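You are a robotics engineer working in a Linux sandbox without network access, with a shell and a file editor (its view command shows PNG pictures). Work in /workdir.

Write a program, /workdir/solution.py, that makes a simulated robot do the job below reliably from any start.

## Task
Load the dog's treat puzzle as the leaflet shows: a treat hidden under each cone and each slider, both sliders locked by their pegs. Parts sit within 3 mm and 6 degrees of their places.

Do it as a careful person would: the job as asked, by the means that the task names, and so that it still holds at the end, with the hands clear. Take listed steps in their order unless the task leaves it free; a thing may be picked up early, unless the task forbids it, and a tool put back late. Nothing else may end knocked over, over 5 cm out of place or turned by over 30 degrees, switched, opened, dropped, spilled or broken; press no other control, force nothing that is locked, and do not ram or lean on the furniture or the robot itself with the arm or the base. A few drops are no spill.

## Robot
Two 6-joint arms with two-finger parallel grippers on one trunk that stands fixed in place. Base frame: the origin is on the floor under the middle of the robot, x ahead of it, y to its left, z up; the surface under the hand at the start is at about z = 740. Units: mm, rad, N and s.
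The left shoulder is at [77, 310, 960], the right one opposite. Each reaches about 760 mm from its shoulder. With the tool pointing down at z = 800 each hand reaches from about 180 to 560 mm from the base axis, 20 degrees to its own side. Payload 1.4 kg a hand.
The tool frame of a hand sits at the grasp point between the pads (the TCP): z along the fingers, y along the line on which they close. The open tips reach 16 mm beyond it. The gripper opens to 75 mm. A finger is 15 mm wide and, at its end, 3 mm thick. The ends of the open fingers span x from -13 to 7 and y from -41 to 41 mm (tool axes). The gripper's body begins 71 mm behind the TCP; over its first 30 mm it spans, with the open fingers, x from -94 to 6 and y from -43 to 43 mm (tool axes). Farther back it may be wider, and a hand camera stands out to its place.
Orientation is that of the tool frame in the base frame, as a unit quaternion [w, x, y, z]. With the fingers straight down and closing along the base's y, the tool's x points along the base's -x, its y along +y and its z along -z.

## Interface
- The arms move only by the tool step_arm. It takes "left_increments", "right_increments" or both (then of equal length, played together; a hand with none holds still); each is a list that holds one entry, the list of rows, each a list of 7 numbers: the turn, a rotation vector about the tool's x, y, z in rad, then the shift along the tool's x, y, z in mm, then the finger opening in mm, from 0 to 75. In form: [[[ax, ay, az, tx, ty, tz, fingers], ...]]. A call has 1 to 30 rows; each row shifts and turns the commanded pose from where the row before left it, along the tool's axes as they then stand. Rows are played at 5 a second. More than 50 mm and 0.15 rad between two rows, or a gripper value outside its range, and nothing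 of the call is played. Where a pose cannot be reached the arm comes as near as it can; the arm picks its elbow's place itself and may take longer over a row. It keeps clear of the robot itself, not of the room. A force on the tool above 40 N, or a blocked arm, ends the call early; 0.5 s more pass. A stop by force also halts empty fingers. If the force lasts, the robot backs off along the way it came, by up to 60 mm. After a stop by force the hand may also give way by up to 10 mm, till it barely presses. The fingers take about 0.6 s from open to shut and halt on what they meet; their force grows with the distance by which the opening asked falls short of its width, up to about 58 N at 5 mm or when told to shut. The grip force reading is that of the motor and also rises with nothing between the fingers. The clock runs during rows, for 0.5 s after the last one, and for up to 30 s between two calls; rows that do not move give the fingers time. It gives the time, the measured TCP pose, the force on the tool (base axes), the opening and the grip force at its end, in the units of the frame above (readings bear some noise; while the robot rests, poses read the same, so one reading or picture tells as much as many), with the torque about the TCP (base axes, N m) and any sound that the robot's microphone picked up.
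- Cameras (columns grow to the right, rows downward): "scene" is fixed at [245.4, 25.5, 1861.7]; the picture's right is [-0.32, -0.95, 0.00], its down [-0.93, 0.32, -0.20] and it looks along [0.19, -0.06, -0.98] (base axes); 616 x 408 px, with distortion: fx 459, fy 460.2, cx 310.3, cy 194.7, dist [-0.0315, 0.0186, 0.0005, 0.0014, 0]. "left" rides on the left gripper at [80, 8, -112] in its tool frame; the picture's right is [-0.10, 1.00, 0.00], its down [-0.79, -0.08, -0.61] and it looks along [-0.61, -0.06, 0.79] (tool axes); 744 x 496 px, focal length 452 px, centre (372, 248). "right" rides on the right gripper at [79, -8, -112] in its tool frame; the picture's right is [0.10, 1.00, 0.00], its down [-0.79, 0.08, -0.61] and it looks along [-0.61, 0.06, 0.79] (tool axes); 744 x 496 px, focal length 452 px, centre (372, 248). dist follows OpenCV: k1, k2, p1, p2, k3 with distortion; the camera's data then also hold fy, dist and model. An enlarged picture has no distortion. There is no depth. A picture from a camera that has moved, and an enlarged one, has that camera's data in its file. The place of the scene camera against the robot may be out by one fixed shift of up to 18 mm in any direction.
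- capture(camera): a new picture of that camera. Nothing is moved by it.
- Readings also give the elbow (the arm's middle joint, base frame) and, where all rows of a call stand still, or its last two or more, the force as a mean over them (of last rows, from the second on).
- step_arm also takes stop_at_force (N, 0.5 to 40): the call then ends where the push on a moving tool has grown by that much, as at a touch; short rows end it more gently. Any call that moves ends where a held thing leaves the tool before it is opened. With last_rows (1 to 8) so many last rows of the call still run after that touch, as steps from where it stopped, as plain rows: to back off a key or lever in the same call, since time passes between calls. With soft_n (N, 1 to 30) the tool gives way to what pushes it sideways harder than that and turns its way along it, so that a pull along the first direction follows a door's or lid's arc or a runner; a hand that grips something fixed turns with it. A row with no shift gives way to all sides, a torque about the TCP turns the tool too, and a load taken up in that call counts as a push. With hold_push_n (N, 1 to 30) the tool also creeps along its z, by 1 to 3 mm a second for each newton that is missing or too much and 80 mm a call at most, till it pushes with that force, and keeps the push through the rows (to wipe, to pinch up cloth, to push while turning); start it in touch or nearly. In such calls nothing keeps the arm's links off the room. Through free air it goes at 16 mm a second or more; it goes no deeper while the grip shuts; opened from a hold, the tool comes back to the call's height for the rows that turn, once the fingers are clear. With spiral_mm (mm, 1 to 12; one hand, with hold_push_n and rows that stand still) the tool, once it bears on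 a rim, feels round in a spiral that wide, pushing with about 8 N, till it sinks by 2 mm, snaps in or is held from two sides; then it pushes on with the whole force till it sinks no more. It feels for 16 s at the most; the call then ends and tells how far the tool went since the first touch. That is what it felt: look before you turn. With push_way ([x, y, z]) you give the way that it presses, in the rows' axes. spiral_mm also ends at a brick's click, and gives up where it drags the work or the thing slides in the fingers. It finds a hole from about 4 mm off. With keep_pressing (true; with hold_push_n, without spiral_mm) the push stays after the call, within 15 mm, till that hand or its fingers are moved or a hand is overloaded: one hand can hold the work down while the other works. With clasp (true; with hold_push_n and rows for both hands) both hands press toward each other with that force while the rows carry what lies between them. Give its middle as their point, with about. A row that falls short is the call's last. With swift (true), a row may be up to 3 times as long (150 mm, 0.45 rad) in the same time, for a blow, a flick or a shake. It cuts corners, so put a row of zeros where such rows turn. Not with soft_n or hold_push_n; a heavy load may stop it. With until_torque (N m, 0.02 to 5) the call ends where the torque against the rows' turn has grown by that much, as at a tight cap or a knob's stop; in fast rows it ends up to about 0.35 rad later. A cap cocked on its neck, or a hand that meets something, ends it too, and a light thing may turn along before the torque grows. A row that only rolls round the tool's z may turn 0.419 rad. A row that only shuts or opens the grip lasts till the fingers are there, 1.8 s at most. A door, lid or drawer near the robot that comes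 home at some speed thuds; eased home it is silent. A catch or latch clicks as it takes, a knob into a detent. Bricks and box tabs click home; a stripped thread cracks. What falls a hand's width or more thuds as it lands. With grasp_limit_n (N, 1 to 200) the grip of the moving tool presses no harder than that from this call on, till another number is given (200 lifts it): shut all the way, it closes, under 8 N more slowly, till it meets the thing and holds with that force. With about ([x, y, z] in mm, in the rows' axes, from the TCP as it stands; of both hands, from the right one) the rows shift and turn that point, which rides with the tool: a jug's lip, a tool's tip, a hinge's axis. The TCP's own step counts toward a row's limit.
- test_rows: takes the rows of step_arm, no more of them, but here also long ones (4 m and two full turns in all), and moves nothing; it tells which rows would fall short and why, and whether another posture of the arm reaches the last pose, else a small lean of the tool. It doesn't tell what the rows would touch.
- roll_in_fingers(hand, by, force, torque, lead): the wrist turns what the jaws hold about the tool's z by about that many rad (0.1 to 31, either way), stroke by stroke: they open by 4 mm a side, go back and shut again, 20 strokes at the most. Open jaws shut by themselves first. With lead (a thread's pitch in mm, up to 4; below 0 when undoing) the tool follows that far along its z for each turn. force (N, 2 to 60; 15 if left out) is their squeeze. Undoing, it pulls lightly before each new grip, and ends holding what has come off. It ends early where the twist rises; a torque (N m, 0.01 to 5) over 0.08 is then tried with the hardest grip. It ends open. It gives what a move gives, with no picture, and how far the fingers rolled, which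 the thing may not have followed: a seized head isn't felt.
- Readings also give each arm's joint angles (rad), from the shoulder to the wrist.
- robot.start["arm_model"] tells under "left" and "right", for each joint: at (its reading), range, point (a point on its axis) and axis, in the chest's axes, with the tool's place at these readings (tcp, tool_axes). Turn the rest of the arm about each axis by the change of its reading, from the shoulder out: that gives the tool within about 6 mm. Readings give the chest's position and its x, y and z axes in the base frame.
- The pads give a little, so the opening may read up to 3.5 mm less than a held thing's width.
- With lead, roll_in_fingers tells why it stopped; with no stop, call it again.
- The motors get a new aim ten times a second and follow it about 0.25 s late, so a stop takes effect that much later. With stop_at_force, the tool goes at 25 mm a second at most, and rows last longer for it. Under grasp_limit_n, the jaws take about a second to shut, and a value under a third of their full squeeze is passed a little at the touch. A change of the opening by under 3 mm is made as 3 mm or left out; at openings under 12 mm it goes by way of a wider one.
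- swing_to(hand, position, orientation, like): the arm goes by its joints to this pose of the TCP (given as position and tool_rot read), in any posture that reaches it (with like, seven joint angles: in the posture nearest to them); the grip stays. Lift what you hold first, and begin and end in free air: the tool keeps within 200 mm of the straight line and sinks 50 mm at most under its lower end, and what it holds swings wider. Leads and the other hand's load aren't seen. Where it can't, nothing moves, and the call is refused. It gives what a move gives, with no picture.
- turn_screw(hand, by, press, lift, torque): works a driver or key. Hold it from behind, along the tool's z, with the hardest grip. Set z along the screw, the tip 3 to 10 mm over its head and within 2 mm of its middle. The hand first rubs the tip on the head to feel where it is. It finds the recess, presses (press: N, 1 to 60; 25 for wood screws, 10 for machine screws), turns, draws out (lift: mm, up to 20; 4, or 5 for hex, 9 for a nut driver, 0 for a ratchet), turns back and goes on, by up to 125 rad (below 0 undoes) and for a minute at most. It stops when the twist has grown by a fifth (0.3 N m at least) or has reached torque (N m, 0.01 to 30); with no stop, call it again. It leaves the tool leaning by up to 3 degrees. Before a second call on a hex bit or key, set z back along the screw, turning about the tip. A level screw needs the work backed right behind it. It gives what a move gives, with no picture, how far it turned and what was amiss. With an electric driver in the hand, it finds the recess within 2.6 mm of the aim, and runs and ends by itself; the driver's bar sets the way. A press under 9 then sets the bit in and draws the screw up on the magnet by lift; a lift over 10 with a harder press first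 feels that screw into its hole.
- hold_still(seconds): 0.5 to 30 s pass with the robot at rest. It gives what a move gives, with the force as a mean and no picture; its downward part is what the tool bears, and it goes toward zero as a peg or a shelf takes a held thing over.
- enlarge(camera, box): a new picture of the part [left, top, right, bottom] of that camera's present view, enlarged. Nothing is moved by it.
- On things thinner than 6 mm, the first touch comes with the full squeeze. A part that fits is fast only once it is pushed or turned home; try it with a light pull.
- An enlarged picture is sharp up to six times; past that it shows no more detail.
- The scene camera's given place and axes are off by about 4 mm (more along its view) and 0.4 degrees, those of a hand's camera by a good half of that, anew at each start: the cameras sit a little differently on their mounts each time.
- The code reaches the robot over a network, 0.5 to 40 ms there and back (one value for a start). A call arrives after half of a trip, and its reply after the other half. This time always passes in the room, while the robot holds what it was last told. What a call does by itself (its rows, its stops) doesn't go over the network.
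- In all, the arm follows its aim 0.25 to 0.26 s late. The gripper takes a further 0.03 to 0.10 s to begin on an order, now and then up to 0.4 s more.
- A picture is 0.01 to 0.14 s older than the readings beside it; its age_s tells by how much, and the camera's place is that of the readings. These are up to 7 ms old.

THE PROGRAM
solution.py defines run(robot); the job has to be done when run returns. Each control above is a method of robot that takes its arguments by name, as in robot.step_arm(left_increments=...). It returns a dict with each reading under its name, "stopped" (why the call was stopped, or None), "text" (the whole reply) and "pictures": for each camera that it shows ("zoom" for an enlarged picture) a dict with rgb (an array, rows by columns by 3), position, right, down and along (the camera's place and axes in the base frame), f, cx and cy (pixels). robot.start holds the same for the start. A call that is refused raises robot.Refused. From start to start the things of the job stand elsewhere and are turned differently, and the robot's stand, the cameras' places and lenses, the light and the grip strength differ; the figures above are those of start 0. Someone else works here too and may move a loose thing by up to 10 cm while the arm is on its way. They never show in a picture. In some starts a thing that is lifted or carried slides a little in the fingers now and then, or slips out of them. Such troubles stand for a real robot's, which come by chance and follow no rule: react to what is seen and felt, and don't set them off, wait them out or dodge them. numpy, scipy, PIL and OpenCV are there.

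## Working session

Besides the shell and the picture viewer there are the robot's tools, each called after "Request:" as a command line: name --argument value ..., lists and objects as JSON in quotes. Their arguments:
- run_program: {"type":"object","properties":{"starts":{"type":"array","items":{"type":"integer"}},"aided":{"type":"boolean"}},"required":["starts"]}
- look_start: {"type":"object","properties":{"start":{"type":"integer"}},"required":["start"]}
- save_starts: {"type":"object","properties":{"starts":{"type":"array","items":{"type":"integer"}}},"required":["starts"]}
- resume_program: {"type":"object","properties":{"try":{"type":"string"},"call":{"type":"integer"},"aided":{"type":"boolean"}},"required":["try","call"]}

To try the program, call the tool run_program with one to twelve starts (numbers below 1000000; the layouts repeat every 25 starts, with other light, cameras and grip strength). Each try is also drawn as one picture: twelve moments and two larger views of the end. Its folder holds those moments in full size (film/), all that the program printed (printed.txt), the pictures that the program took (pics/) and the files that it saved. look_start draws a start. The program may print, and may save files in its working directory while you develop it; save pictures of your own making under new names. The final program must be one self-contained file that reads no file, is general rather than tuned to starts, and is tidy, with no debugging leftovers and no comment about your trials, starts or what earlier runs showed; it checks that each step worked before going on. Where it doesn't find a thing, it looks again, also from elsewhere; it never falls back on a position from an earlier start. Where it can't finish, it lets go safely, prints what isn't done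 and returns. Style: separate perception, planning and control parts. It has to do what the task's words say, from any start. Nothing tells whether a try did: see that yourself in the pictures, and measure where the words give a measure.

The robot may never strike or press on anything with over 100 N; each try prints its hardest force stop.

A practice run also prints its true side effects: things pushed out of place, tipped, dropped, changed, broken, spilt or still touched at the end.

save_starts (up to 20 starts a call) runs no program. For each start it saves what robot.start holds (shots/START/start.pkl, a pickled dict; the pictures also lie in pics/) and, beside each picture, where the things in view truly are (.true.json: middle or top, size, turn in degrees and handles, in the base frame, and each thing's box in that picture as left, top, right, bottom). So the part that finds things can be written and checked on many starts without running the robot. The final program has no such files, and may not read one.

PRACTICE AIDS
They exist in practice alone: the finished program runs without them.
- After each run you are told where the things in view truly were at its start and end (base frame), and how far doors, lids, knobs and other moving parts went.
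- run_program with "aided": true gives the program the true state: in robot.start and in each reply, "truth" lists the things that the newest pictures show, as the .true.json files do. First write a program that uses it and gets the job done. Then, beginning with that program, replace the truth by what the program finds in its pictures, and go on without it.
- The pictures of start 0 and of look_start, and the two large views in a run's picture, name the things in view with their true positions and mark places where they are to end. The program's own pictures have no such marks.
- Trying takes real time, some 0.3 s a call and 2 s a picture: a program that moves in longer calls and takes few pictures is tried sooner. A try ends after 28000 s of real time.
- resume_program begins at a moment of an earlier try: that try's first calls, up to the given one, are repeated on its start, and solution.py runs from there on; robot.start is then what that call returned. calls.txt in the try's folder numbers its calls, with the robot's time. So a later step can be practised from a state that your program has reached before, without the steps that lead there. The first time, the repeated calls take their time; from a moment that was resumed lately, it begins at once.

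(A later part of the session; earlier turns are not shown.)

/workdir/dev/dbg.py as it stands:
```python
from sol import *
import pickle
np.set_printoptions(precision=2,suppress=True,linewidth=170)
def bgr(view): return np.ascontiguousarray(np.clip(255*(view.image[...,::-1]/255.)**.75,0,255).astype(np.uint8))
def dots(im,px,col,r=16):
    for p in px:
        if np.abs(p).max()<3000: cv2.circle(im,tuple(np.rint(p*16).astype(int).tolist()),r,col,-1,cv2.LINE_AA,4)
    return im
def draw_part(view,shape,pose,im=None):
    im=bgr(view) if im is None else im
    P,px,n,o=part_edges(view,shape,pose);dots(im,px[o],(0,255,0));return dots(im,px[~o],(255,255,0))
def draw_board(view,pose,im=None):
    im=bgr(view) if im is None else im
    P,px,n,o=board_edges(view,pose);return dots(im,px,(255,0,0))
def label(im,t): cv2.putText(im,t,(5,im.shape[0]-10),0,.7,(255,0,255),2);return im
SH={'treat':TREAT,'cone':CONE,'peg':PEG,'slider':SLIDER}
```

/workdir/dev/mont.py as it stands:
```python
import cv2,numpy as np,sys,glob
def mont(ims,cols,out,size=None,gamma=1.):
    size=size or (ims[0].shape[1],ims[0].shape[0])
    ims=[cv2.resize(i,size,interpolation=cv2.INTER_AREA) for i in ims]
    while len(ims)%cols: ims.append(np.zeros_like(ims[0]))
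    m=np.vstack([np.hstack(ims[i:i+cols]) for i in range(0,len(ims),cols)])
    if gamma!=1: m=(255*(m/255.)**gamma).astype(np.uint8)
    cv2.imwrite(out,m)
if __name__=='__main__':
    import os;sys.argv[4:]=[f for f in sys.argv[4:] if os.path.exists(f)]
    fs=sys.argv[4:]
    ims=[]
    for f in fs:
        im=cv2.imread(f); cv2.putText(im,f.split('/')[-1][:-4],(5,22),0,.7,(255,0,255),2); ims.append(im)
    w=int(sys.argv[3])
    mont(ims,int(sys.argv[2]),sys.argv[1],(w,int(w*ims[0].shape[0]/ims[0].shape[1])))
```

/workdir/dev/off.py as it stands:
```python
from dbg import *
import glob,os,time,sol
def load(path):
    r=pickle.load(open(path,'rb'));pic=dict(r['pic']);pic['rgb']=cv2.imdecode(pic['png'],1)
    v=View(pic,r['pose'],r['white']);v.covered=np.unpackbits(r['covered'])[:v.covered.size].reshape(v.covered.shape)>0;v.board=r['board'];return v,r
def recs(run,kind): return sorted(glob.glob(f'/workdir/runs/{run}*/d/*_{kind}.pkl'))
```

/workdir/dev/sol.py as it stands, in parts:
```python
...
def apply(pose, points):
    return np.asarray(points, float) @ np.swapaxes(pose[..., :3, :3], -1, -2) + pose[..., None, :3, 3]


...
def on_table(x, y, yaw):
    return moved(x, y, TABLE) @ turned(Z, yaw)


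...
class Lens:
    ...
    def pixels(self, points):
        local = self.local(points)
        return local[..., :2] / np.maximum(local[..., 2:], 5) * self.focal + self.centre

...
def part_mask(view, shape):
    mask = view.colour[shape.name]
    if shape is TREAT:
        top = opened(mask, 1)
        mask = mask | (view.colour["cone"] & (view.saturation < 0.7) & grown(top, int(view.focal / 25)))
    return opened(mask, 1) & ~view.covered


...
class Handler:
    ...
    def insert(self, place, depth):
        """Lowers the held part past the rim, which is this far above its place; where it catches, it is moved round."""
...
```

```bash
cd /workdir/dev; cat > /tmp/s1.py <<'E'
import sys,os; sys.path.insert(0,'/workdir/dev');os.chdir('/tmp')
from off import *
v,r=load('/workdir/runs/033_start52/d/0512_scene.pkl')
B=on_table(424.14,-158.41,np.radians(-1.5));v.board=B
im=bgr(v);m=part_mask(v,PEG)
px=v.pixels(apply(B,[(-90,50,50),(90,50,50)])).astype(int)
out=[]
for x,y in px:
    a=im[y-50:y+50,x-50:x+50].copy();b=a.copy();b[m[y-50:y+50,x-50:x+50]]=(255,0,255)
    out+=[a,b]
    rgb=cv2.imdecode(r['pic']['png'],1);print(rgb[y-12:y+13:6,x-12:x+13:6].reshape(-1,3).tolist())
cv2.imwrite('/tmp/m.png',cv2.resize(np.hstack(out),None,fx=3.5,fy=3.5))
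print(v.white)
E
python3 /tmp/s1.py; cat /workdir/runs/03[13]_*/log.txt | grep "seated scene" | awk '{split($5,a,"/"); print $4, int(a[1]/a[2]*10)/10, int($9*10)/10}' | sort | uniq -c | awk '{printf "%s %s share %s cov %s; ", $1,$2,$3,$4} END {print ""}'
```

```text
[[255, 254, 144], [255, 255, 144], [255, 255, 145], [255, 255, 144], [255, 255, 141], [255, 255, 145], [255, 255, 145], [254, 254, 143], [255, 255, 144], [255, 255, 142], [255, 254, 144], [254, 254, 144], [255, 254, 144], [255, 255, 145], [254, 254, 142], [255, 255, 146], [254, 255, 145], [255, 255, 146], [255, 255, 145], [255, 255, 142], [255, 238, 104], [255, 255, 145], [255, 254, 144], [255, 255, 140], [252, 209, 52]]
[[255, 238, 104], [255, 238, 103], [255, 238, 103], [254, 236, 100], [255, 237, 101], [254, 238, 103], [255, 237, 103], [255, 237, 103], [254, 236, 101], [255, 237, 102], [255, 239, 104], [254, 237, 103], [255, 238, 103], [255, 237, 102], [255, 237, 101], [252, 222, 74], [255, 238, 104], [255, 238, 103], [255, 237, 102], [255, 237, 101], [254, 203, 39], [254, 204, 43], [248, 205, 52], [248, 202, 48], [253, 202, 43]]
4 cone share 0.8 cov 0.8; 2 cone share 0.9 cov 0.8; 42 cone share 0.9 cov 0.9; 100 cone share 0.9 cov 1; 2 cone share 1 cov 1; 1 peg share 0.8 cov 0.7; 4 peg share 0.8 cov 0.8; 3 peg share 0.8 cov 0.9; 11 peg share 0.9 cov 0.5; 1 peg share 0.9 cov 0.6; 66 peg share 0.9 cov 0.7; 77 peg share 0.9 cov 0.8; 45 peg share 0.9 cov 0.9; 29 peg share 0.9 cov 1; 5 peg share 1 cov 1; 6 slider share 0.7 cov 0.9; 46 slider share 0.8 cov 0.9; 43 slider share 0.8 cov 1; 102 slider share 0.9 cov 0.9; 155 slider share 0.9 cov 1; 3 slider share 1 cov 1; 2 treat share 0.4 cov 0.4; 8 treat share 0.4 cov 0.5; 1 treat share 0.4 cov 0.6; 3 treat share 0.5 cov 0.8; 1 treat share 0.5 cov 0.9; 10 treat share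 0.6 cov 0.8; 1 treat share 0.6 cov 0.9; 2 treat share 0.8 cov 0.8; 2 treat share 0.8 cov 0.9; 204 treat share 0.8 cov 1; 27 treat share 0.9 cov 0.8; 45 treat share 0.9 cov 0.9; 704 treat share 0.9 cov 1; 15 treat share 1 cov 1; Traceback (most recent call last):
  File "/tmp/s1.py", line 13, in <module>
    print(v.white)
          ^^^^^^^
AttributeError: 'View' object has no attribute 'white'
```

View /tmp/m.png

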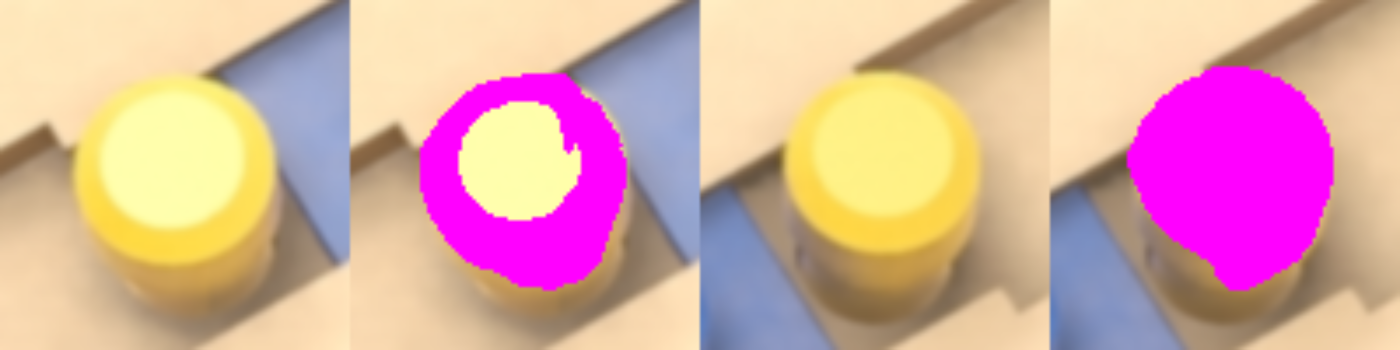

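```bash
cd /workdir/runs; for s in 51 60 59 53 57 61; do echo == $s; grep "STROKING\|seated hand treat\|SETBACK" 033_start$s/log.txt | sed -E 's/ seated hand treat//; s/score [0-9]+ //' | awk '/STROKING|SETBACK/{printf "\n%s\n",$0;next}{match($0,/\[[^]]*\] [^[]*\[[^]]*\]/); split($0,a,"["); split(a[3],b,"]"); printf "(%s) ",b[1]}' | sed -E 's/ +/ /g; s/ 8\.[0-9]+ ?\)/)/g' | grep -v '^$' | head -24; done; cat /tmp/j2.py
```

```text
== 51
[78] STROKING treat under cone 3 right 17 50.0
( 98.27 -51.32) ( 98.26 -51.33) ( 98.28 -51.25) ( 98.27 -51.13) ( 98.24 -51.06) ( 98.29 -50.95) ( 98.29 -50.84) ( 98.28 -50.76) 
[138] SETBACK the treat under cone 3 is still off the middle of its well
[147] STROKING treat under cone 3 right 24 -40.0
( 98.19 -50.35) ( 98.05 -50.41) ( 98.04 -50.4) ( 98.04 -50.41) ( 98.03 -50.41) ( 97.99 -50.43) ( 98.08 -50.43) ( 98.09 -50.42) 
[207] SETBACK the treat under cone 3 is still off the middle of its well
[216] STROKING treat under cone 3 right 24 10.0
( 98.06 -50.74) ( 98.05 -50.61) ( 97.91 -50.51) ( 98.06 -50.46) ( 98.22 -50.32) ( 98.25 -50.2) ( 98.23 -50.1) ( 98.2 -50.) 
[276] SETBACK the treat under cone 3 is still off the middle of its well
[285] STROKING treat under cone 3 right 17 90.0
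( 98.49 -50.11) ( 98.49 -50.02) ( 98.44 -50.02) ( 98.44 -49.98) ( 98.45 -49.94) ( 98.44 -49.91) ( 98.45 -49.84) ( 98.45 -49.81) 
[345] SETBACK the treat under cone 3 is still off the middle of its well
[391] SETBACK the treat is not where it should be
[527] SETBACK the slider has shifted in the fingers
== 60
[193] STROKING treat under slider 2 right 45 110.0
(45.75 50.56) (45.6 51.04) (45.38 51.25) (45.24 51.69) (45.26 51.68) (45.27 51.71) (45.32 51.75) (45.34 51.71) 
[253] SETBACK the treat under slider 2 is still off the middle of its well
[263] STROKING treat under slider 2 right 45 100.0
(45.34 51.86) (45.45 51.85) (45.52 52.02) (45.52 52.02) (46.04 53.04) 
[301] SETBACK the treat is not where it should be
[312] STROKING treat under slider 2 right 45 120.0
(45.7 52.23) (45.84 52.12) (45.71 52.19) (45.7 52.21) (45.67 52.13) (45.64 52.14) (45.68 52.12) (45.69 52.16) 
[372] SETBACK the treat under slider 2 is still off the middle of its well
[382] STROKING treat under slider 2 right 45 90.0
(45.55 52.24) (45.58 52.26) 
[401] SETBACK the right arm does not reach there
== 59
[74] STROKING treat under cone 2 right 17 -40.0
( 2.42 -48.28) ( 2.49 -48.26) ( 2.45 -48.29) ( 2.47 -48.28) ( 2.42 -48.29) ( 2.56 -48.27) ( 2.56 -48.27) ( 2.83 -48.25) 
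[134] SETBACK the treat under cone 2 is still off the middle of its well
[143] STROKING treat under cone 2 right 17 100.0
( 3.2 -48.61) ( 2.95 -48.61) ( 2.91 -48.65) ( 2.89 -48.7) ( 2.8 -48.67) ( 2.73 -48.64) ( 2.72 -48.62) ( 2.7 -48.6) 
[203] SETBACK the treat under cone 2 is still off the middle of its well
[212] STROKING treat under cone 2 right 24 30.0
( 2.37 -48.5) ( 1.7 -48.63) ( 1.34 -48.78) ( 0.8 -49.08) 
[414] SETBACK the slider has shifted in the fingers
== 53
[178] STROKING treat under slider 1 right 24 110.0
(-50.37 49.52) (-49.53 50.19) (-45.94 50.61) (-46.25 50.57) (-46.88 50.65) 
[321] STROKING treat under slider 2 right 17 -20.0
(47.26 48.34) (47.86 49.17) 
[361] SETBACK the slider cannot be put there as it is held
[759] SETBACK the cone does not go in
[804] SETBACK the cone does not go in
[815] SETBACK the right arm's move ended early (stopped in row 12 (right hand): the held thing left the tool; the commanded pose is now the measured one)
[827] SETBACK the treat is not where it should be
[839] SETBACK the treat is not where it should be
[852] SETBACK the treat is not where it should be
[866] SETBACK no treat is within reach
[880] SETBACK the treat is not where it should be
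[892] SETBACK the treat is not where it should be
[905] SETBACK the treat is not where it should be
[919] SETBACK no treat is within reach
[932] SETBACK the treat is not where it should be
== 57
[186] STROKING treat under cone 1 right 24 -160.0
(-97.71 -47.73) (-97.53 -48.73) (-93.16 -51.64) (-97.6 -50.51) (-96.93 -50.13) (-97.17 -50.23) (-95.28 -50.06) 
== 61
[163] STROKING treat under slider 1 right 17 180.0
(-48.84 47.24) (-48.98 48.37) (-48.01 51.26) 
import sys,os,re,glob,numpy as np
np.set_printoptions(linewidth=200,precision=1,suppress=True)
homes={'slider 1':(-48,50),'slider 2':(48,50),'cone 1':(-95,-50),'cone 2':(0,-50),'cone 3':(95,-50)}
for d in sorted(glob.glob('/workdir/runs/029_*')+glob.glob('/workdir/runs/03[01]_*')):
    yaw=0;cur=None;seen=set()
    def flush():
        if cur and len(cur['p'])>1:
            p=np.array(cur['p']);o=p[0];way=np.degrees(np.arctan2(-o[1],-o[0]))+cur['yaw']-cur['b'];r=np.hypot(*p.T)
            print(d[-12:],cur['name'],cur['hand'][0],'tilt',cur['t'],'dir',int((way+180)%360-180),'r',r,'Fz',np.array(cur['F'][2::4]))
    for l in open(d+'/log.txt'):
        m=re.search(r'SURVEY board \[[^\]]*\] (\S+)',l)
        if m: yaw=float(m.group(1));flush();cur=None
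        m=re.search(r'STROKING treat under (\w+ \d) (\w+) (\d+) (\S+)',l)
        if m and m.group(1) not in seen:
            seen.add(m.group(1));cur=dict(name=m.group(1),hand=m.group(2),t=int(m.group(3)),b=float(m.group(4)),yaw=yaw,p=[],F=[])
            c=[q for q in last if np.hypot(*(q-homes[cur['name']]))<6];cur['p'].append(c[-1]-homes[cur['name']])
        m=re.search(r'seated (scene|hand) treat.*cov \S+ \[([^\]]+)\]',l)
        if m:
            q=np.array(m.group(2).split(),float)[:2]
            if m.group(1)=='scene': last=(globals().get('last',[])+[q])[-5:]
            elif cur: cur['p'].append(q-homes[cur['name']])
        m=re.search(r' step .*F=\[([^\]]+)\]',l)
        if m and cur: cur['F'].append(float(m.group(1).split()[2]))
```

```bash
cd /workdir/runs; sed -n '/^\[78\] STROKING/,/^\[138\]/p' 033_start51/log.txt | grep -v "fit board" | cut -c1-150 | head -46; echo;  sed -n '/^\[186\] STROKING/,/^\[230\]/p' 033_start57/log.txt | grep -v "fit board" | cut -c1-150 | head -24
```

```text
[78] STROKING treat under cone 3 right 17 50.0
[78] CENTRE_TREAT
[80]   step r n=7 t=131  F=[-1.4 -0.4  0.3] w=0.0 g=16.5 lag [-0.36 -0.45 -0.37] q [ 13.  45.  75.  43.  -5. -18.]
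[81]  refind board 233/238 [-0.05 -0.13  0.05  0.52  0.98 -0.29]
[82]   step r n=13 t=134  F=[-1.6  0.3  0.2] w=0.0 g=16.4 lag [-0.12  0.83  0.42] q [ 13.  51.  77.  35.  -5. -18.]
[84]   step r n=7 t=136  F=[-2.5  0.7  1.7] w=0.0 g=16.8 lag [ 0.15 -0.16  2.02] q [ 12.  51.  77.  34.  -6. -18.]
[85]   step r n=10 t=139  F=[ 2.5 -0.3  2. ] w=0.0 g=16.7 lag [ 6.8  -2.29  2.61] q [ 13.  50.  79.  32.  -5. -18.]
[86]   step r n=6 t=140  F=[ 1.5  0.2 -1.1] w=0.0 g=17.0 lag [ 0.2  -1.   -1.61] q [ 13.  49.  79.  33.  -5. -18.]
[88]  seated hand treat 102/112 score 94 cov 0.94 [ 98.27 -51.32   8.27] -0.0
[89]   step r n=4 t=142  F=[-2.7  0.   0.5] w=0.0 g=16.3 lag [0.65 0.43 0.12] q [ 12.  51.  77.  35.  -6. -18.]
[91]   step r n=8 t=145  F=[-2.8 -0.3  3.9] w=0.0 g=16.2 lag [ 0.65 -0.44  2.81] q [ 12.  52.  76.  35.  -6. -19.]
[92]   step r n=14 t=148  F=[ 2.9 -1.   4.5] w=0.0 g=16.5 lag [ 9.22 -4.66  3.29] q [ 13.  50.  80.  31.  -4. -18.]
[93]   step r n=6 t=150  F=[-0.4 -0.5 -0.2] w=0.0 g=16.6 lag [ 0.1  -1.9  -1.91] q [ 13.  49.  80.  32.  -4. -19.]
[95]  seated hand treat 100/109 score 92 cov 0.93 [ 98.26 -51.33   8.29] 0.0
[96]   step r n=4 t=152  F=[-1.8 -1.1  0.7] w=0.0 g=16.3 lag [ 0.66 -0.3   0.76] q [ 12.  51.  77.  35.  -5. -19.]
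[98]   step r n=9 t=154  F=[-3.4  0.3  5.3] w=0.0 g=16.5 lag [-0.51 -0.7   2.84] q [ 12.  52.  77.  35.  -6. -19.]
[99]   step r n=16 t=158  F=[ 2.9 -1.3  5.2] w=0.0 g=16.9 lag [ 9.7  -6.    3.35] q [ 13.  50.  80.  31.  -4. -18.]
[100]   step r n=6 t=160  F=[ 1.2  0.6 -0.6] w=0.0 g=16.8 lag [-0.1  -2.1  -2.51] q [ 13.  50.  79.  33.  -4. -18.]
[102]  seated hand treat 91/104 score 84 cov 0.93 [ 98.28 -51.25   8.3 ] -0.0
[103]   step r n=4 t=162  F=[-1.9  0.2  0.3] w=0.0 g=16.3 lag [-0.11 -1.73 -0.73] q [ 12.  51.  77.  35.  -6. -19.]
[105]   step r n=8 t=164  F=[-3.3 -0.7  5.8] w=0.0 g=16.1 lag [-0.38 -1.    3.58] q [ 12.  52.  76.  35.  -6. -19.]
[106]   step r n=16 t=168  F=[ 2.9 -1.2  4.9] w=0.0 g=16.3 lag [10.55 -6.03  4.09] q [ 13.  50.  80.  31.  -3. -18.]
[107]   step r n=6 t=169  F=[ 0.4  0.3 -0.8] w=0.0 g=17.0 lag [ 1.6  -1.3  -1.81] q [ 13.  50.  78.  34.  -3. -18.]
[109]  seated hand treat 98/117 score 93 cov 0.93 [ 98.27 -51.13   8.27] -0.0
[110]   step r n=4 t=171  F=[-3.  -0.8  0.9] w=0.0 g=16.0 lag [ 2.49 -1.32  0.06] q [ 12.  51.  76.  36.  -5. -19.]
[112]   step r n=9 t=174  F=[0.8 0.8 8.6] w=0.0 g=16.6 lag [ 1.41 -0.38  4.38] q [ 12.  52.  76.  34.  -5. -19.]
[113]   step r n=16 t=178  F=[ 2.5 -1.9  7.2] w=0.0 g=16.1 lag [12.14 -5.31  4.91] q [ 14.  50.  81.  30.  -3. -18.]
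[114]   step r n=6 t=179  F=[ 0.  -0.4 -0.8] w=0.0 g=16.5 lag [ 0.5  -0.9  -2.51] q [ 13.  50.  79.  32.  -3. -19.]
[116]  seated hand treat 104/116 score 96 cov 0.94 [ 98.24 -51.06   8.28] -0.0
[117]   step r n=4 t=181  F=[-1.4 -0.5  0.6] w=0.0 g=16.9 lag [ 0.45 -0.59  0.26] q [ 13.  51.  76.  36.  -5. -19.]
[119]   step r n=10 t=184  F=[-2.2 -0.5 10.5] w=0.0 g=16.2 lag [-0.19 -0.29  4.58] q [ 12.  52.  76.  35.  -6. -19.]
[120]   step r n=16 t=188  F=[ 1.5 -2.3  9.4] w=0.0 g=16.7 lag [11.02 -4.97  5.21] q [ 13.  50.  81.  30.  -4. -18.]
[121]   step r n=6 t=190  F=[-0.7 -0.1 -1. ] w=0.0 g=16.0 lag [-0.3  -1.1  -3.81] q [ 13.  50.  80.  32.  -3. -18.]
[123]  seated hand treat 90/108 score 85 cov 0.94 [ 98.29 -50.95   8.29] -0.0
[124]   step r n=4 t=192  F=[-1.4 -1.1  1.4] w=0.0 g=16.2 lag [-0.71 -0.42 -1.5 ] q [ 13.  51.  77.  35.  -6. -18.]
[126]   step r n=9 t=194  F=[-2.4  0.4  8.6] w=0.0 g=16.6 lag [-0.8   0.59  4.59] q [ 12.  52.  76.  35.  -6. -18.]
[127]   step r n=16 t=198  F=[ 2.1 -1.   8.5] w=0.0 g=16.3 lag [10.6  -3.75  4.8 ] q [ 13.  50.  80.  31.  -4. -18.]
[128]   step r n=6 t=200  F=[ 0.2  0.1 -0.3] w=0.0 g=16.2 lag [ 0.   -0.7  -2.81] q [ 13.  50.  79.  32.  -4. -18.]
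[130]  seated hand treat 92/112 score 86 cov 0.93 [ 98.29 -50.84   8.27] -0.0
[131]   step r n=4 t=202  F=[-1.1 -0.6  0.7] w=0.0 g=16.5 lag [ 0.36  0.1  -1.18] q [ 13.  52.  76.  36.  -5. -18.]
[133]   step r n=9 t=204  F=[-1.3  0.8  8. ] w=0.0 g=16.3 lag [-0.09  0.99  4.98] q [ 12.  52.  76.  35.  -5. -18.]
[134]   step r n=16 t=208  F=[ 2.9 -2.   7.3] w=0.0 g=15.8 lag [11.69 -2.91  4.9 ] q [ 14.  50.  80.  30.  -4. -18.]
[135]   step r n=6 t=210  F=[-0.1  0.4 -0.3] w=0.0 g=16.8 lag [ 1.   -0.7  -2.11] q [ 13.  50.  79.  32.  -4. -18.]
[137]  seated hand treat 106/123 score 97 cov 0.93 [ 98.28 -50.76   8.26] -0.0
[138]   step r n=7 t=212  F=[ 0.4  0.5 -0.5] w=0.0 g=16.8 lag [ 0.   -0.4  -2.83] q [ 13.  48.  77.  36.  -4. -19.]

[186] STROKING treat under cone 1 right 24 -160.0
[186] CENTRE_TREAT
[188]   step r n=9 t=284  F=[-2.4 -0.9  0.2] w=0.0 g=0.1 lag [1.08 1.47 1.13] q [14. 53. 62. 40.  2.  3.]
[189]  refind board 127/134 [ 0.09 -0.15 -0.04  0.94  0.82  0.77]
[190]   step r n=13 t=287  F=[0.8 0.5 0.4] w=0.0 g=0.0 lag [0.42 0.23 1.55] q [13. 57. 65. 32.  2.  2.]
[192]   step r n=8 t=289  F=[-0.5  1.   3.6] w=0.0 g=0.0 lag [-0.05  0.44  1.7 ] q [13. 58. 66. 31.  2.  2.]
[193]   step r n=10 t=292  F=[ 1.4 -1.6  3.3] w=0.0 g=0.1 lag [ 5.04 -3.39  1.71] q [14. 57. 68. 29.  3.  2.]
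[194]   step r n=8 t=294  F=[ 1.2 -0.8 -1.2] w=0.0 g=0.1 lag [ 0.29 -0.9  -2.52] q [14. 56. 67. 31.  3.  2.]
[196]  seated hand treat 102/120 score 94 cov 0.83 [-97.71 -47.73   8.27] 0.0
[197]   step r n=5 t=296  F=[ 0.   1.1 -0.5] w=0.0 g=0.1 lag [ 0.27  0.44 -0.99] q [13. 57. 66. 31.  2.  2.]
[199]   step r n=7 t=298  F=[-3.4 -1.2  2.8] w=0.0 g=0.0 lag [0.59 1.06 2.17] q [13. 58. 65. 31.  2.  2.]
[200]   step r n=14 t=302  F=[ 1.8 -1.1  1.9] w=0.0 g=0.1 lag [ 7.29 -3.91  2.58] q [14. 57. 68. 28.  3.  3.]
[201]   step r n=8 t=304  F=[ 0.3 -0.5 -1.1] w=0.0 g=0.0 lag [ 0.49 -1.   -2.12] q [14. 56. 67. 31.  4.  3.]
[203]  seated hand treat 108/126 score 102 cov 0.87 [-97.53 -48.73   8.28] 0.0
[204]   step r n=5 t=306  F=[-3.  -0.4 -0.3] w=0.0 g=0.1 lag [1.13 0.37 1.05] q [14. 58. 65. 32.  2.  2.]
[206]   step r n=9 t=308  F=[ 0.3 -1.   3. ] w=0.0 g=0.1 lag [0.75 0.83 2.09] q [13. 58. 65. 31.  2.  2.]
[207]   step r n=16 t=312  F=[ 0.9 -1.1  2.5] w=0.0 g=0.1 lag [ 7.51 -0.88  2.84] q [15. 56. 70. 27.  3.  3.]
[208]   step r n=8 t=314  F=[0.8 0.  0.2] w=0.0 g=0.1 lag [-0.21  0.4  -3.12] q [15. 55. 68. 30.  3.  3.]
[210]  seated hand treat 87/106 score 82 cov 0.79 [-93.16 -51.64   8.26] 0.0
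[211]   step r n=5 t=316  F=[ 0.4 -0.2  1. ] w=0.0 g=0.1 lag [ 0.23  0.33 -1.2 ] q [15. 56. 68. 31.  2.  3.]
[213]   step r n=7 t=318  F=[-1.2  0.8  3.3] w=0.0 g=0.1 lag [0.23 0.43 1.87] q [15. 57. 68. 30.  2.  3.]
[214]   step r n=10 t=321  F=[-2.8 -0.7  1.4] w=0.0 g=0.1 lag [-0.24  2.7   1.87] q [14. 57. 67. 31.  1.  3.]
[215]   step r n=8 t=323  F=[ 0.1  0.  -0.6] w=0.0 g=0.1 lag [-0.41  1.   -2.22] q [14. 56. 66. 33.  1.  3.]
[217]  seated hand treat 109/133 score 104 cov 0.92 [-97.6  -50.51   8.28] 0.0
```

```bash
cd /workdir/runs/033_start51/d; ls | grep -E "^0(08|09|1[0-5])" | grep jpg | tr '\n' ' '; cd /workdir/dev; python3 mont.py /tmp/m.png 3 620 $(ls /workdir/runs/033_start51/d/008[0-9]_*.jpg /workdir/runs/033_start51/d/009[0-6]_*.jpg | head -6)
```

```text
0081_board.jpg 0083_board.jpg 0087_board.jpg 0088_seathand.jpg 0090_board.jpg 0094_board.jpg 0095_seathand.jpg 0097_board.jpg 0101_board.jpg 0102_seathand.jpg 0104_board.jpg 0108_board.jpg 0109_seathand.jpg 0111_board.jpg 0115_board.jpg 0116_seathand.jpg 0118_board.jpg 0122_board.jpg 0123_seathand.jpg 0125_board.jpg 0129_board.jpg 0130_seathand.jpg 0132_board.jpg 0136_board.jpg 0137_seathand.jpg 0145_scene.jpg 0147_scene.jpg 0150_board.jpg 0152_board.jpg 0156_board.jpg 0157_seathand.jpg 0159_board.jpg 
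```

View /tmp/m.png

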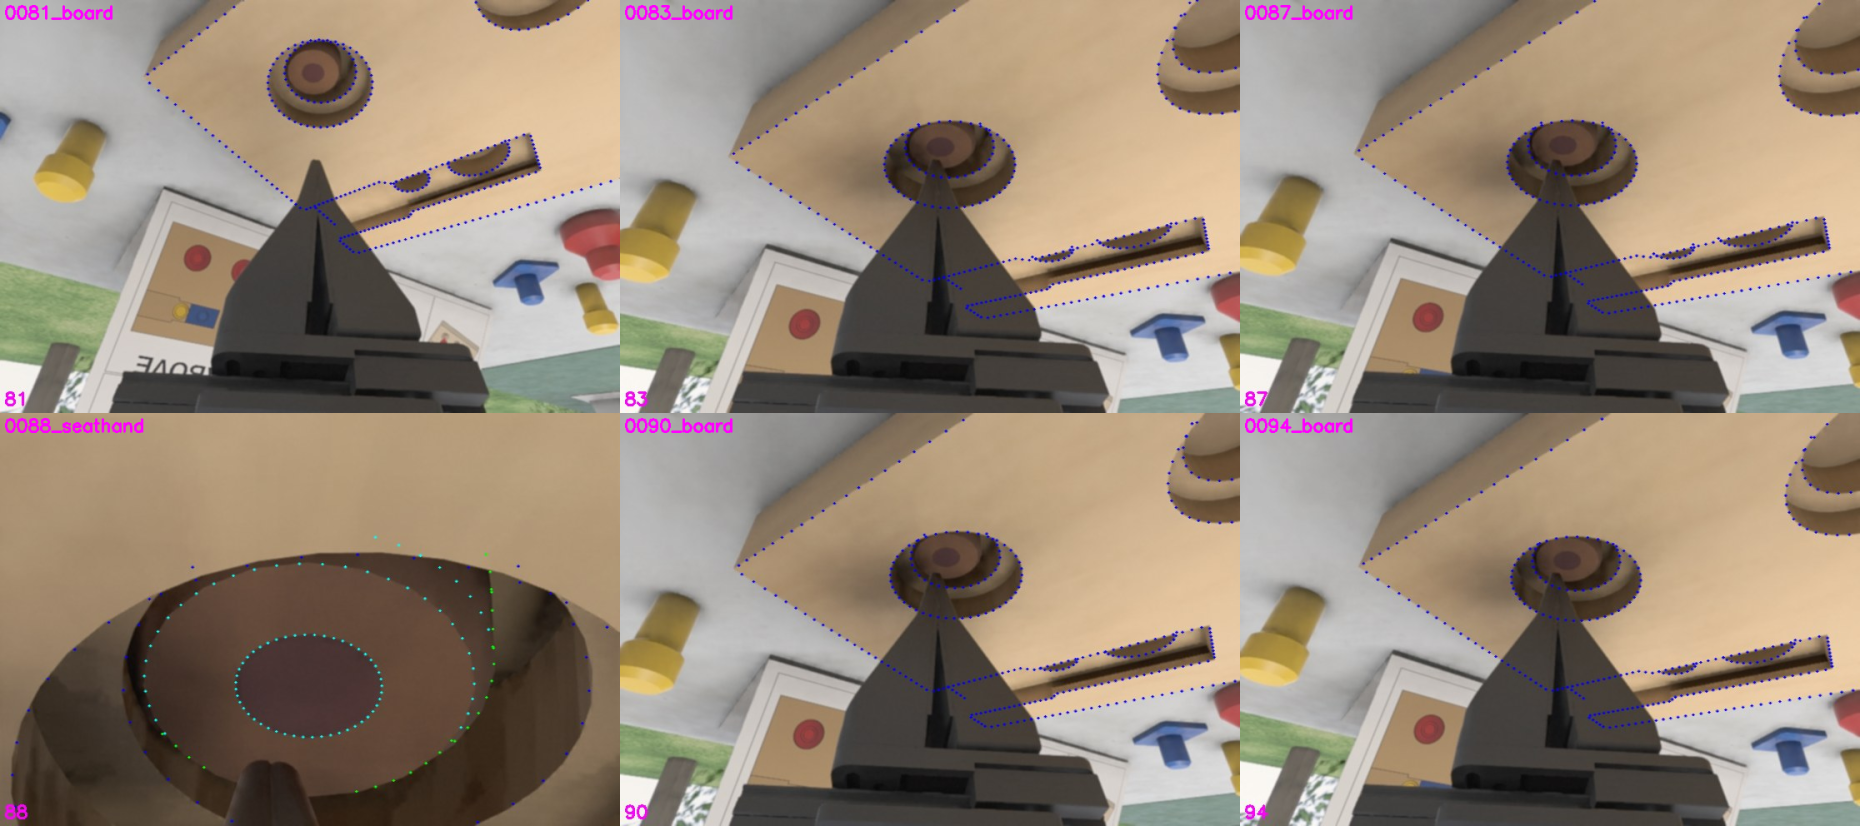

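```bash
cd /workdir/runs/033_start53; grep -n "TRANSFER\|TILTED\|SETBACK" log.txt | cut -c1-170 | head -40; grep -n "seated scene treat" log.txt | awk '{split($5,a,"/"); if (a[1]/a[2]<0.75) print}' | cut -c1-120 | head -5
```

```text
37:[49] TRANSFER ('right', 'treat', array([363.93,  60.21, 740.  ]), 'tilt', 10, 'treat under cone 2', np.float64(0.72))
84:[93] TRANSFER ('right', 'treat', array([ 465.19, -455.7 ,  740.  ]), 'tilt', 20, 'treat under cone 3', np.float64(0.78))
122:[125]   TILTED [('treat', [568.0, -183.0, 762.0], 90)]
129:[131] TRANSFER ('left', 'treat', array([480.61, 246.76, 740.  ]), 'tilt', 20, 'treat under slider 1', np.float64(0.83))
185:[178]   TILTED [('treat', [568.0, -183.0, 762.0], 90)]
233:[228]   TILTED [('treat', [568.0, -183.0, 762.0], 90)]
237:[231] TRANSFER ('right', 'treat', array([ 459.53, -273.27,  740.  ]), 'tilt', 15, 'treat under cone 1', np.float64(0.89))
287:[273]   TILTED [('treat', [568.0, -183.0, 762.0], 90)]
291:[276] TRANSFER ('right', 'treat', array([364.41, 177.63, 740.  ]), 'tilt', 30, 'treat under slider 2', np.float64(0.98))
346:[321]   TILTED [('treat', [568.0, -183.0, 762.0], 90)]
375:[350]   TILTED [('treat', [568.0, -183.0, 762.0], 90)]
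376:[350] TRANSFER ('right', 'slider', array([ 673.86, -323.74,  740.  ]), 'tilt', 35, 'slider 2', np.float64(0.43))
390:[361] SETBACK the slider cannot be put there as it is held
400:[371]   TILTED [('treat', [568.0, -183.0, 762.0], 90)]
418:[388]   TILTED [('treat', [568.0, -183.0, 762.0], 90)]
419:[388] TRANSFER ('right', 'slider', array([362.62,  90.75, 740.  ]), 'tilt', 30, 'slider 2', np.float64(0.28))
485:[440]   TILTED [('treat', [568.0, -183.0, 762.0], 90)]
515:[468]   TILTED [('treat', [568.0, -183.0, 762.0], 90)]
516:[468] TRANSFER ('left', 'slider', array([635.83,  79.78, 740.  ]), 'tilt', 40, 'slider 1', np.float64(0.75))
596:[526]   TILTED [('treat', [568.0, -183.0, 762.0], 90)]
597:[526] TRANSFER ('left', 'peg', array([552.2 , 323.19, 740.  ]), 'tilt', 15, 'peg behind slider 1', np.float64(0.27))
647:[563]   TILTED [('treat', [568.0, -183.0, 762.0], 90)]
648:[563] TRANSFER ('right', 'peg', array([ 695.66, -227.35,  740.  ]), 'tilt', 40, 'peg behind slider 2', np.float64(1.92))
703:[604]   TILTED [('treat', [568.0, -183.0, 762.0], 90)]
704:[604] TRANSFER ('right', 'cone', array([ 441.9 , -336.26,  740.  ]), 'tilt', 15, 'cone 2', np.float64(0.0))
752:[640]   TILTED [('treat', [568.0, -183.0, 762.0], 90)]
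753:[640] TRANSFER ('left', 'cone', array([585.46, 247.77, 740.  ]), 'tilt', 30, 'cone 1', np.float64(0.11))
807:[681]   TILTED [('treat', [568.0, -183.0, 762.0], 90)]
808:[681] TRANSFER ('right', 'cone', array([531.11,  98.94, 740.  ]), 'tilt', 40, 'cone 3', np.float64(0.65))
914:[759] SETBACK the cone does not go in
926:[769]   TILTED [('treat', [575.0, -187.0, 762.0], 90)]
990:[804] SETBACK the cone does not go in
1002:[814]   TILTED [('treat', [578.0, -183.0, 762.0], 90)]
1005:[815] SETBACK the right arm's move ended early (stopped in row 12 (right hand): the held thing left the tool; the commanded pose is now the measured one)
1016:[824]   TILTED [('treat', [578.0, -183.0, 762.0], 90)]
1019:[827] SETBACK the treat is not where it should be
1030:[836]   TILTED [('treat', [578.0, -183.0, 762.0], 90)]
1033:[839] SETBACK the treat is not where it should be
1044:[848]   TILTED [('treat', [578.0, -183.0, 762.0], 90)]
1047:[852] SETBACK the treat is not where it should be
119:[125]  seated scene treat 113/176 score 107 cov 0.86 [ 95.61 -49.82   8.3 ] -0.0
182:[178]  seated scene treat 112/176 score 107 cov 0.88 [ 95.72 -49.7    8.3 ] -0.0
230:[228]  seated scene treat 103/176 score 103 cov 0.86 [ 95.63 -50.31   8.3 ] -0.0
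284:[273]  seated scene treat 105/176 score 106 cov 0.87 [ 95.56 -49.65   8.3 ] -0.0
343:[321]  seated scene treat 108/176 score 107 cov 0.87 [ 95.65 -50.33   8.3 ] -0.0
```

```bash
cd /workdir/runs/033_start53; sed -n 84,122p log.txt | cut -c1-170; cd /workdir/dev; cat > /tmp/s2.py <<'E'
import sys,os; sys.path.insert(0,'/workdir/dev');os.chdir('/tmp')
from off import *
out=[]
for n in (125,769):
    v,r=load(f'/workdir/runs/033_start53/d/{n:04d}_scene.pkl')
    im=bgr(v);x,y=v.pixels(np.array([[568,-183,762.]]))[0].astype(int)
    out.append(im[y-70:y+70,x-70:x+70])
cv2.imwrite('/tmp/a.png',cv2.resize(np.hstack(out),None,fx=3,fy=3))
E
python3 /tmp/s2.py; python3 mont.py /tmp/m.png 3 620 $(ls /workdir/runs/033_start53/d/01[01][0-9]_treat.jpg | tail -5) /tmp/a.png
```

```text
[93] TRANSFER ('right', 'treat', array([ 465.19, -455.7 ,  740.  ]), 'tilt', 20, 'treat under cone 3', np.float64(0.78))
[94]   step l n=16 t=147  F=[-0.3 -0.8  0. ] w=75.0 g=0.1 lag [ 0.51 -0.49 -0.21] q [ 45. -11. 117.  63.  -0.  -0.]
[94] PICK
[95]   step r n=27 t=153  F=[-0.4  0.8  0. ] w=47.6 g=0.1 lag [ 0.68  0.81 -1.23] q [-22.  30. 106.  20.  -7. -21.]
[96]  slide [-0.32 -1.28 -0.65] 0.91
[97]  fit treat 138/169 [-0.2   0.29  0.   -0.81 -0.06  1.46] at [ 464.06 -457.04  740.81]
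[98]   step r n=8 t=156  F=[-0.9  0.6 -0.2] w=47.6 g=0.0 lag [ 0.55 -0.88 -1.5 ] q [-22.  35. 106.  16.  -7. -22.]
[99]  fit treat 138/171 [-0.18  0.04  0.02 -0.55 -0.23 -0.08] at [ 463.51 -457.26  740.73]
[100]   step r n=7 t=158  F=[-1.  -0.6 -0.1] w=47.6 g=0.2 lag [-0.68  1.37 -0.2 ] q [-21.  39. 105.  13.  -6. -21.]
[101]  fit treat 134/171 [ 0.15 -0.12 -0.    0.64  0.91 -0.36] at [ 464.15 -456.35  740.37]
[102]   step r n=3 t=161 {'grasp_limit_n': 3} F=[ 1.8 -0.2 -0.6] w=26.2 g=4.7 lag [-0.68  1.37 -0.8 ] q [-21.  39. 105.  13.  -6. -21.]
[103]   step r n=7 t=163  F=[ 0.7  0.  -1.5] w=26.2 g=4.3 lag [ 0.54  1.41 -2.48] q [-21.  36. 104.  17.  -6. -21.]
[104]  fit treat 105/129 [ 0.05  0.05  0.29 -0.09  0.05  0.79] at [ 464.54 -454.52  763.68]
[104]   held [ 1.92  0.05 20.3 ] ax [-0.34 -0.   -0.94] on board [   9.23 -324.44   23.68] axis [0.23 0.37] yaw 4.3
[104] PLACE
[105]   step r n=21 t=168  F=[-1.7 -0.2 -0.9] w=26.2 g=4.7 lag [-0.45  1.18 -0.3 ] q [15. 49. 65. 42.  7. 16.]
[106]  refind board 219/227 [-0.01 -0.11 -0.02  1.61  1.44  0.14]
[107]  fit treat 105/129 [-0.05 -0.05  0.21  0.07  0.01 -0.05] at [ 568.34 -185.28  824.64]
[107]   held [ 1.87  0.06 20.37] ax [-0.34  0.   -0.94] on board [ 93.2  -50.31  84.33] axis [ 0.07 -0.13] yaw 0.6
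[107] ALIGN
[108]   step r n=12 t=172  F=[-1.  -0.3  0.1] w=26.2 g=4.7 lag [-0.13  0.2   0.97] q [15. 53. 68. 36.  7. 17.]
[109]  fit board 171/182 [ 0.02 -0.03  0.06 -0.45 -0.73 -0.09]
[110]  fit treat 104/129 [ 0.04  0.02  0.01 -0.13  0.01  0.1 ] at [ 569.84 -184.79  781.47]
[110]   held [ 1.97  0.06 20.23] ax [-0.34 -0.   -0.94] on board [ 94.95 -49.05  41.21] axis [ 0.45 -0.19] yaw 0.2
[110] ALIGN
[111]   step r n=8 t=174  F=[-2.3 -1.3  0.4] w=26.2 g=4.1 lag [-0.89  0.6  -1.17] q [15. 54. 70. 32.  7. 17.]
[112]  fit board 123/140 [ 0.01  0.07  0.09 -0.42  0.43 -0.06]
[113]  fit treat 94/110 [-0.04 -0.14  0.01 -0.07 -0.01  0.09] at [ 568.83 -185.23  759.66]
[113]   held [ 2.    0.04 20.13] ax [-0.33 -0.   -0.94] on board [ 94.27 -50.1   19.59] axis [-0.    0.15] yaw -0.1
[113] RELEASE
[114]   step r n=3 t=181  F=[ 0.  -0.2  0.9] w=29.0 g=0.1 lag [-0.35 -0.1  -0.49] q [15. 54. 70. 32.  7. 17.]
[115]   step r n=8 t=183  F=[-0.5 -0.3  0.1] w=33.4 g=0.2 lag [ 0.39 -1.32 -0.64] q [15. 52. 68. 36.  7. 17.]
[116]   step r n=8 t=185  F=[-0.6 -0.2  0.3] w=33.4 g=0.0 lag [ 0.48 -0.1  -2.84] q [15. 50. 64. 42.  7. 17.]
[117]   step r n=27 t=191  F=[-0.6  0.2 -0.3] w=33.4 g=0.1 lag [-3.9   1.79 -0.61] q [-76. -12. 118.  63.  -0.  -1.]
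[125]  seated scene treat 158/176 score 159 cov 1.00 [  0.41 -51.08   8.3 ] -0.0
[125]  seated scene treat 113/176 score 107 cov 0.86 [ 95.61 -49.82   8.3 ] -0.0
[125] SURVEY board [ 475.65 -131.92] -4.6 [('t', 460, -273), ('t/90', 367, 176), ('t/90', 483, 243), ('s', 674, -324), ('s', 636, 80), ('p', 696, -227), ('p', 552, 323), 
[125]   TRUTH board [481.0, -126.0, 756.0] -5.0 treat [  1.5 -51.1  14. ] t0; treat [ 91.6 -49.2  22. ] t90
[125]   TILTED [('treat', [568.0, -183.0, 762.0], 90)]
```

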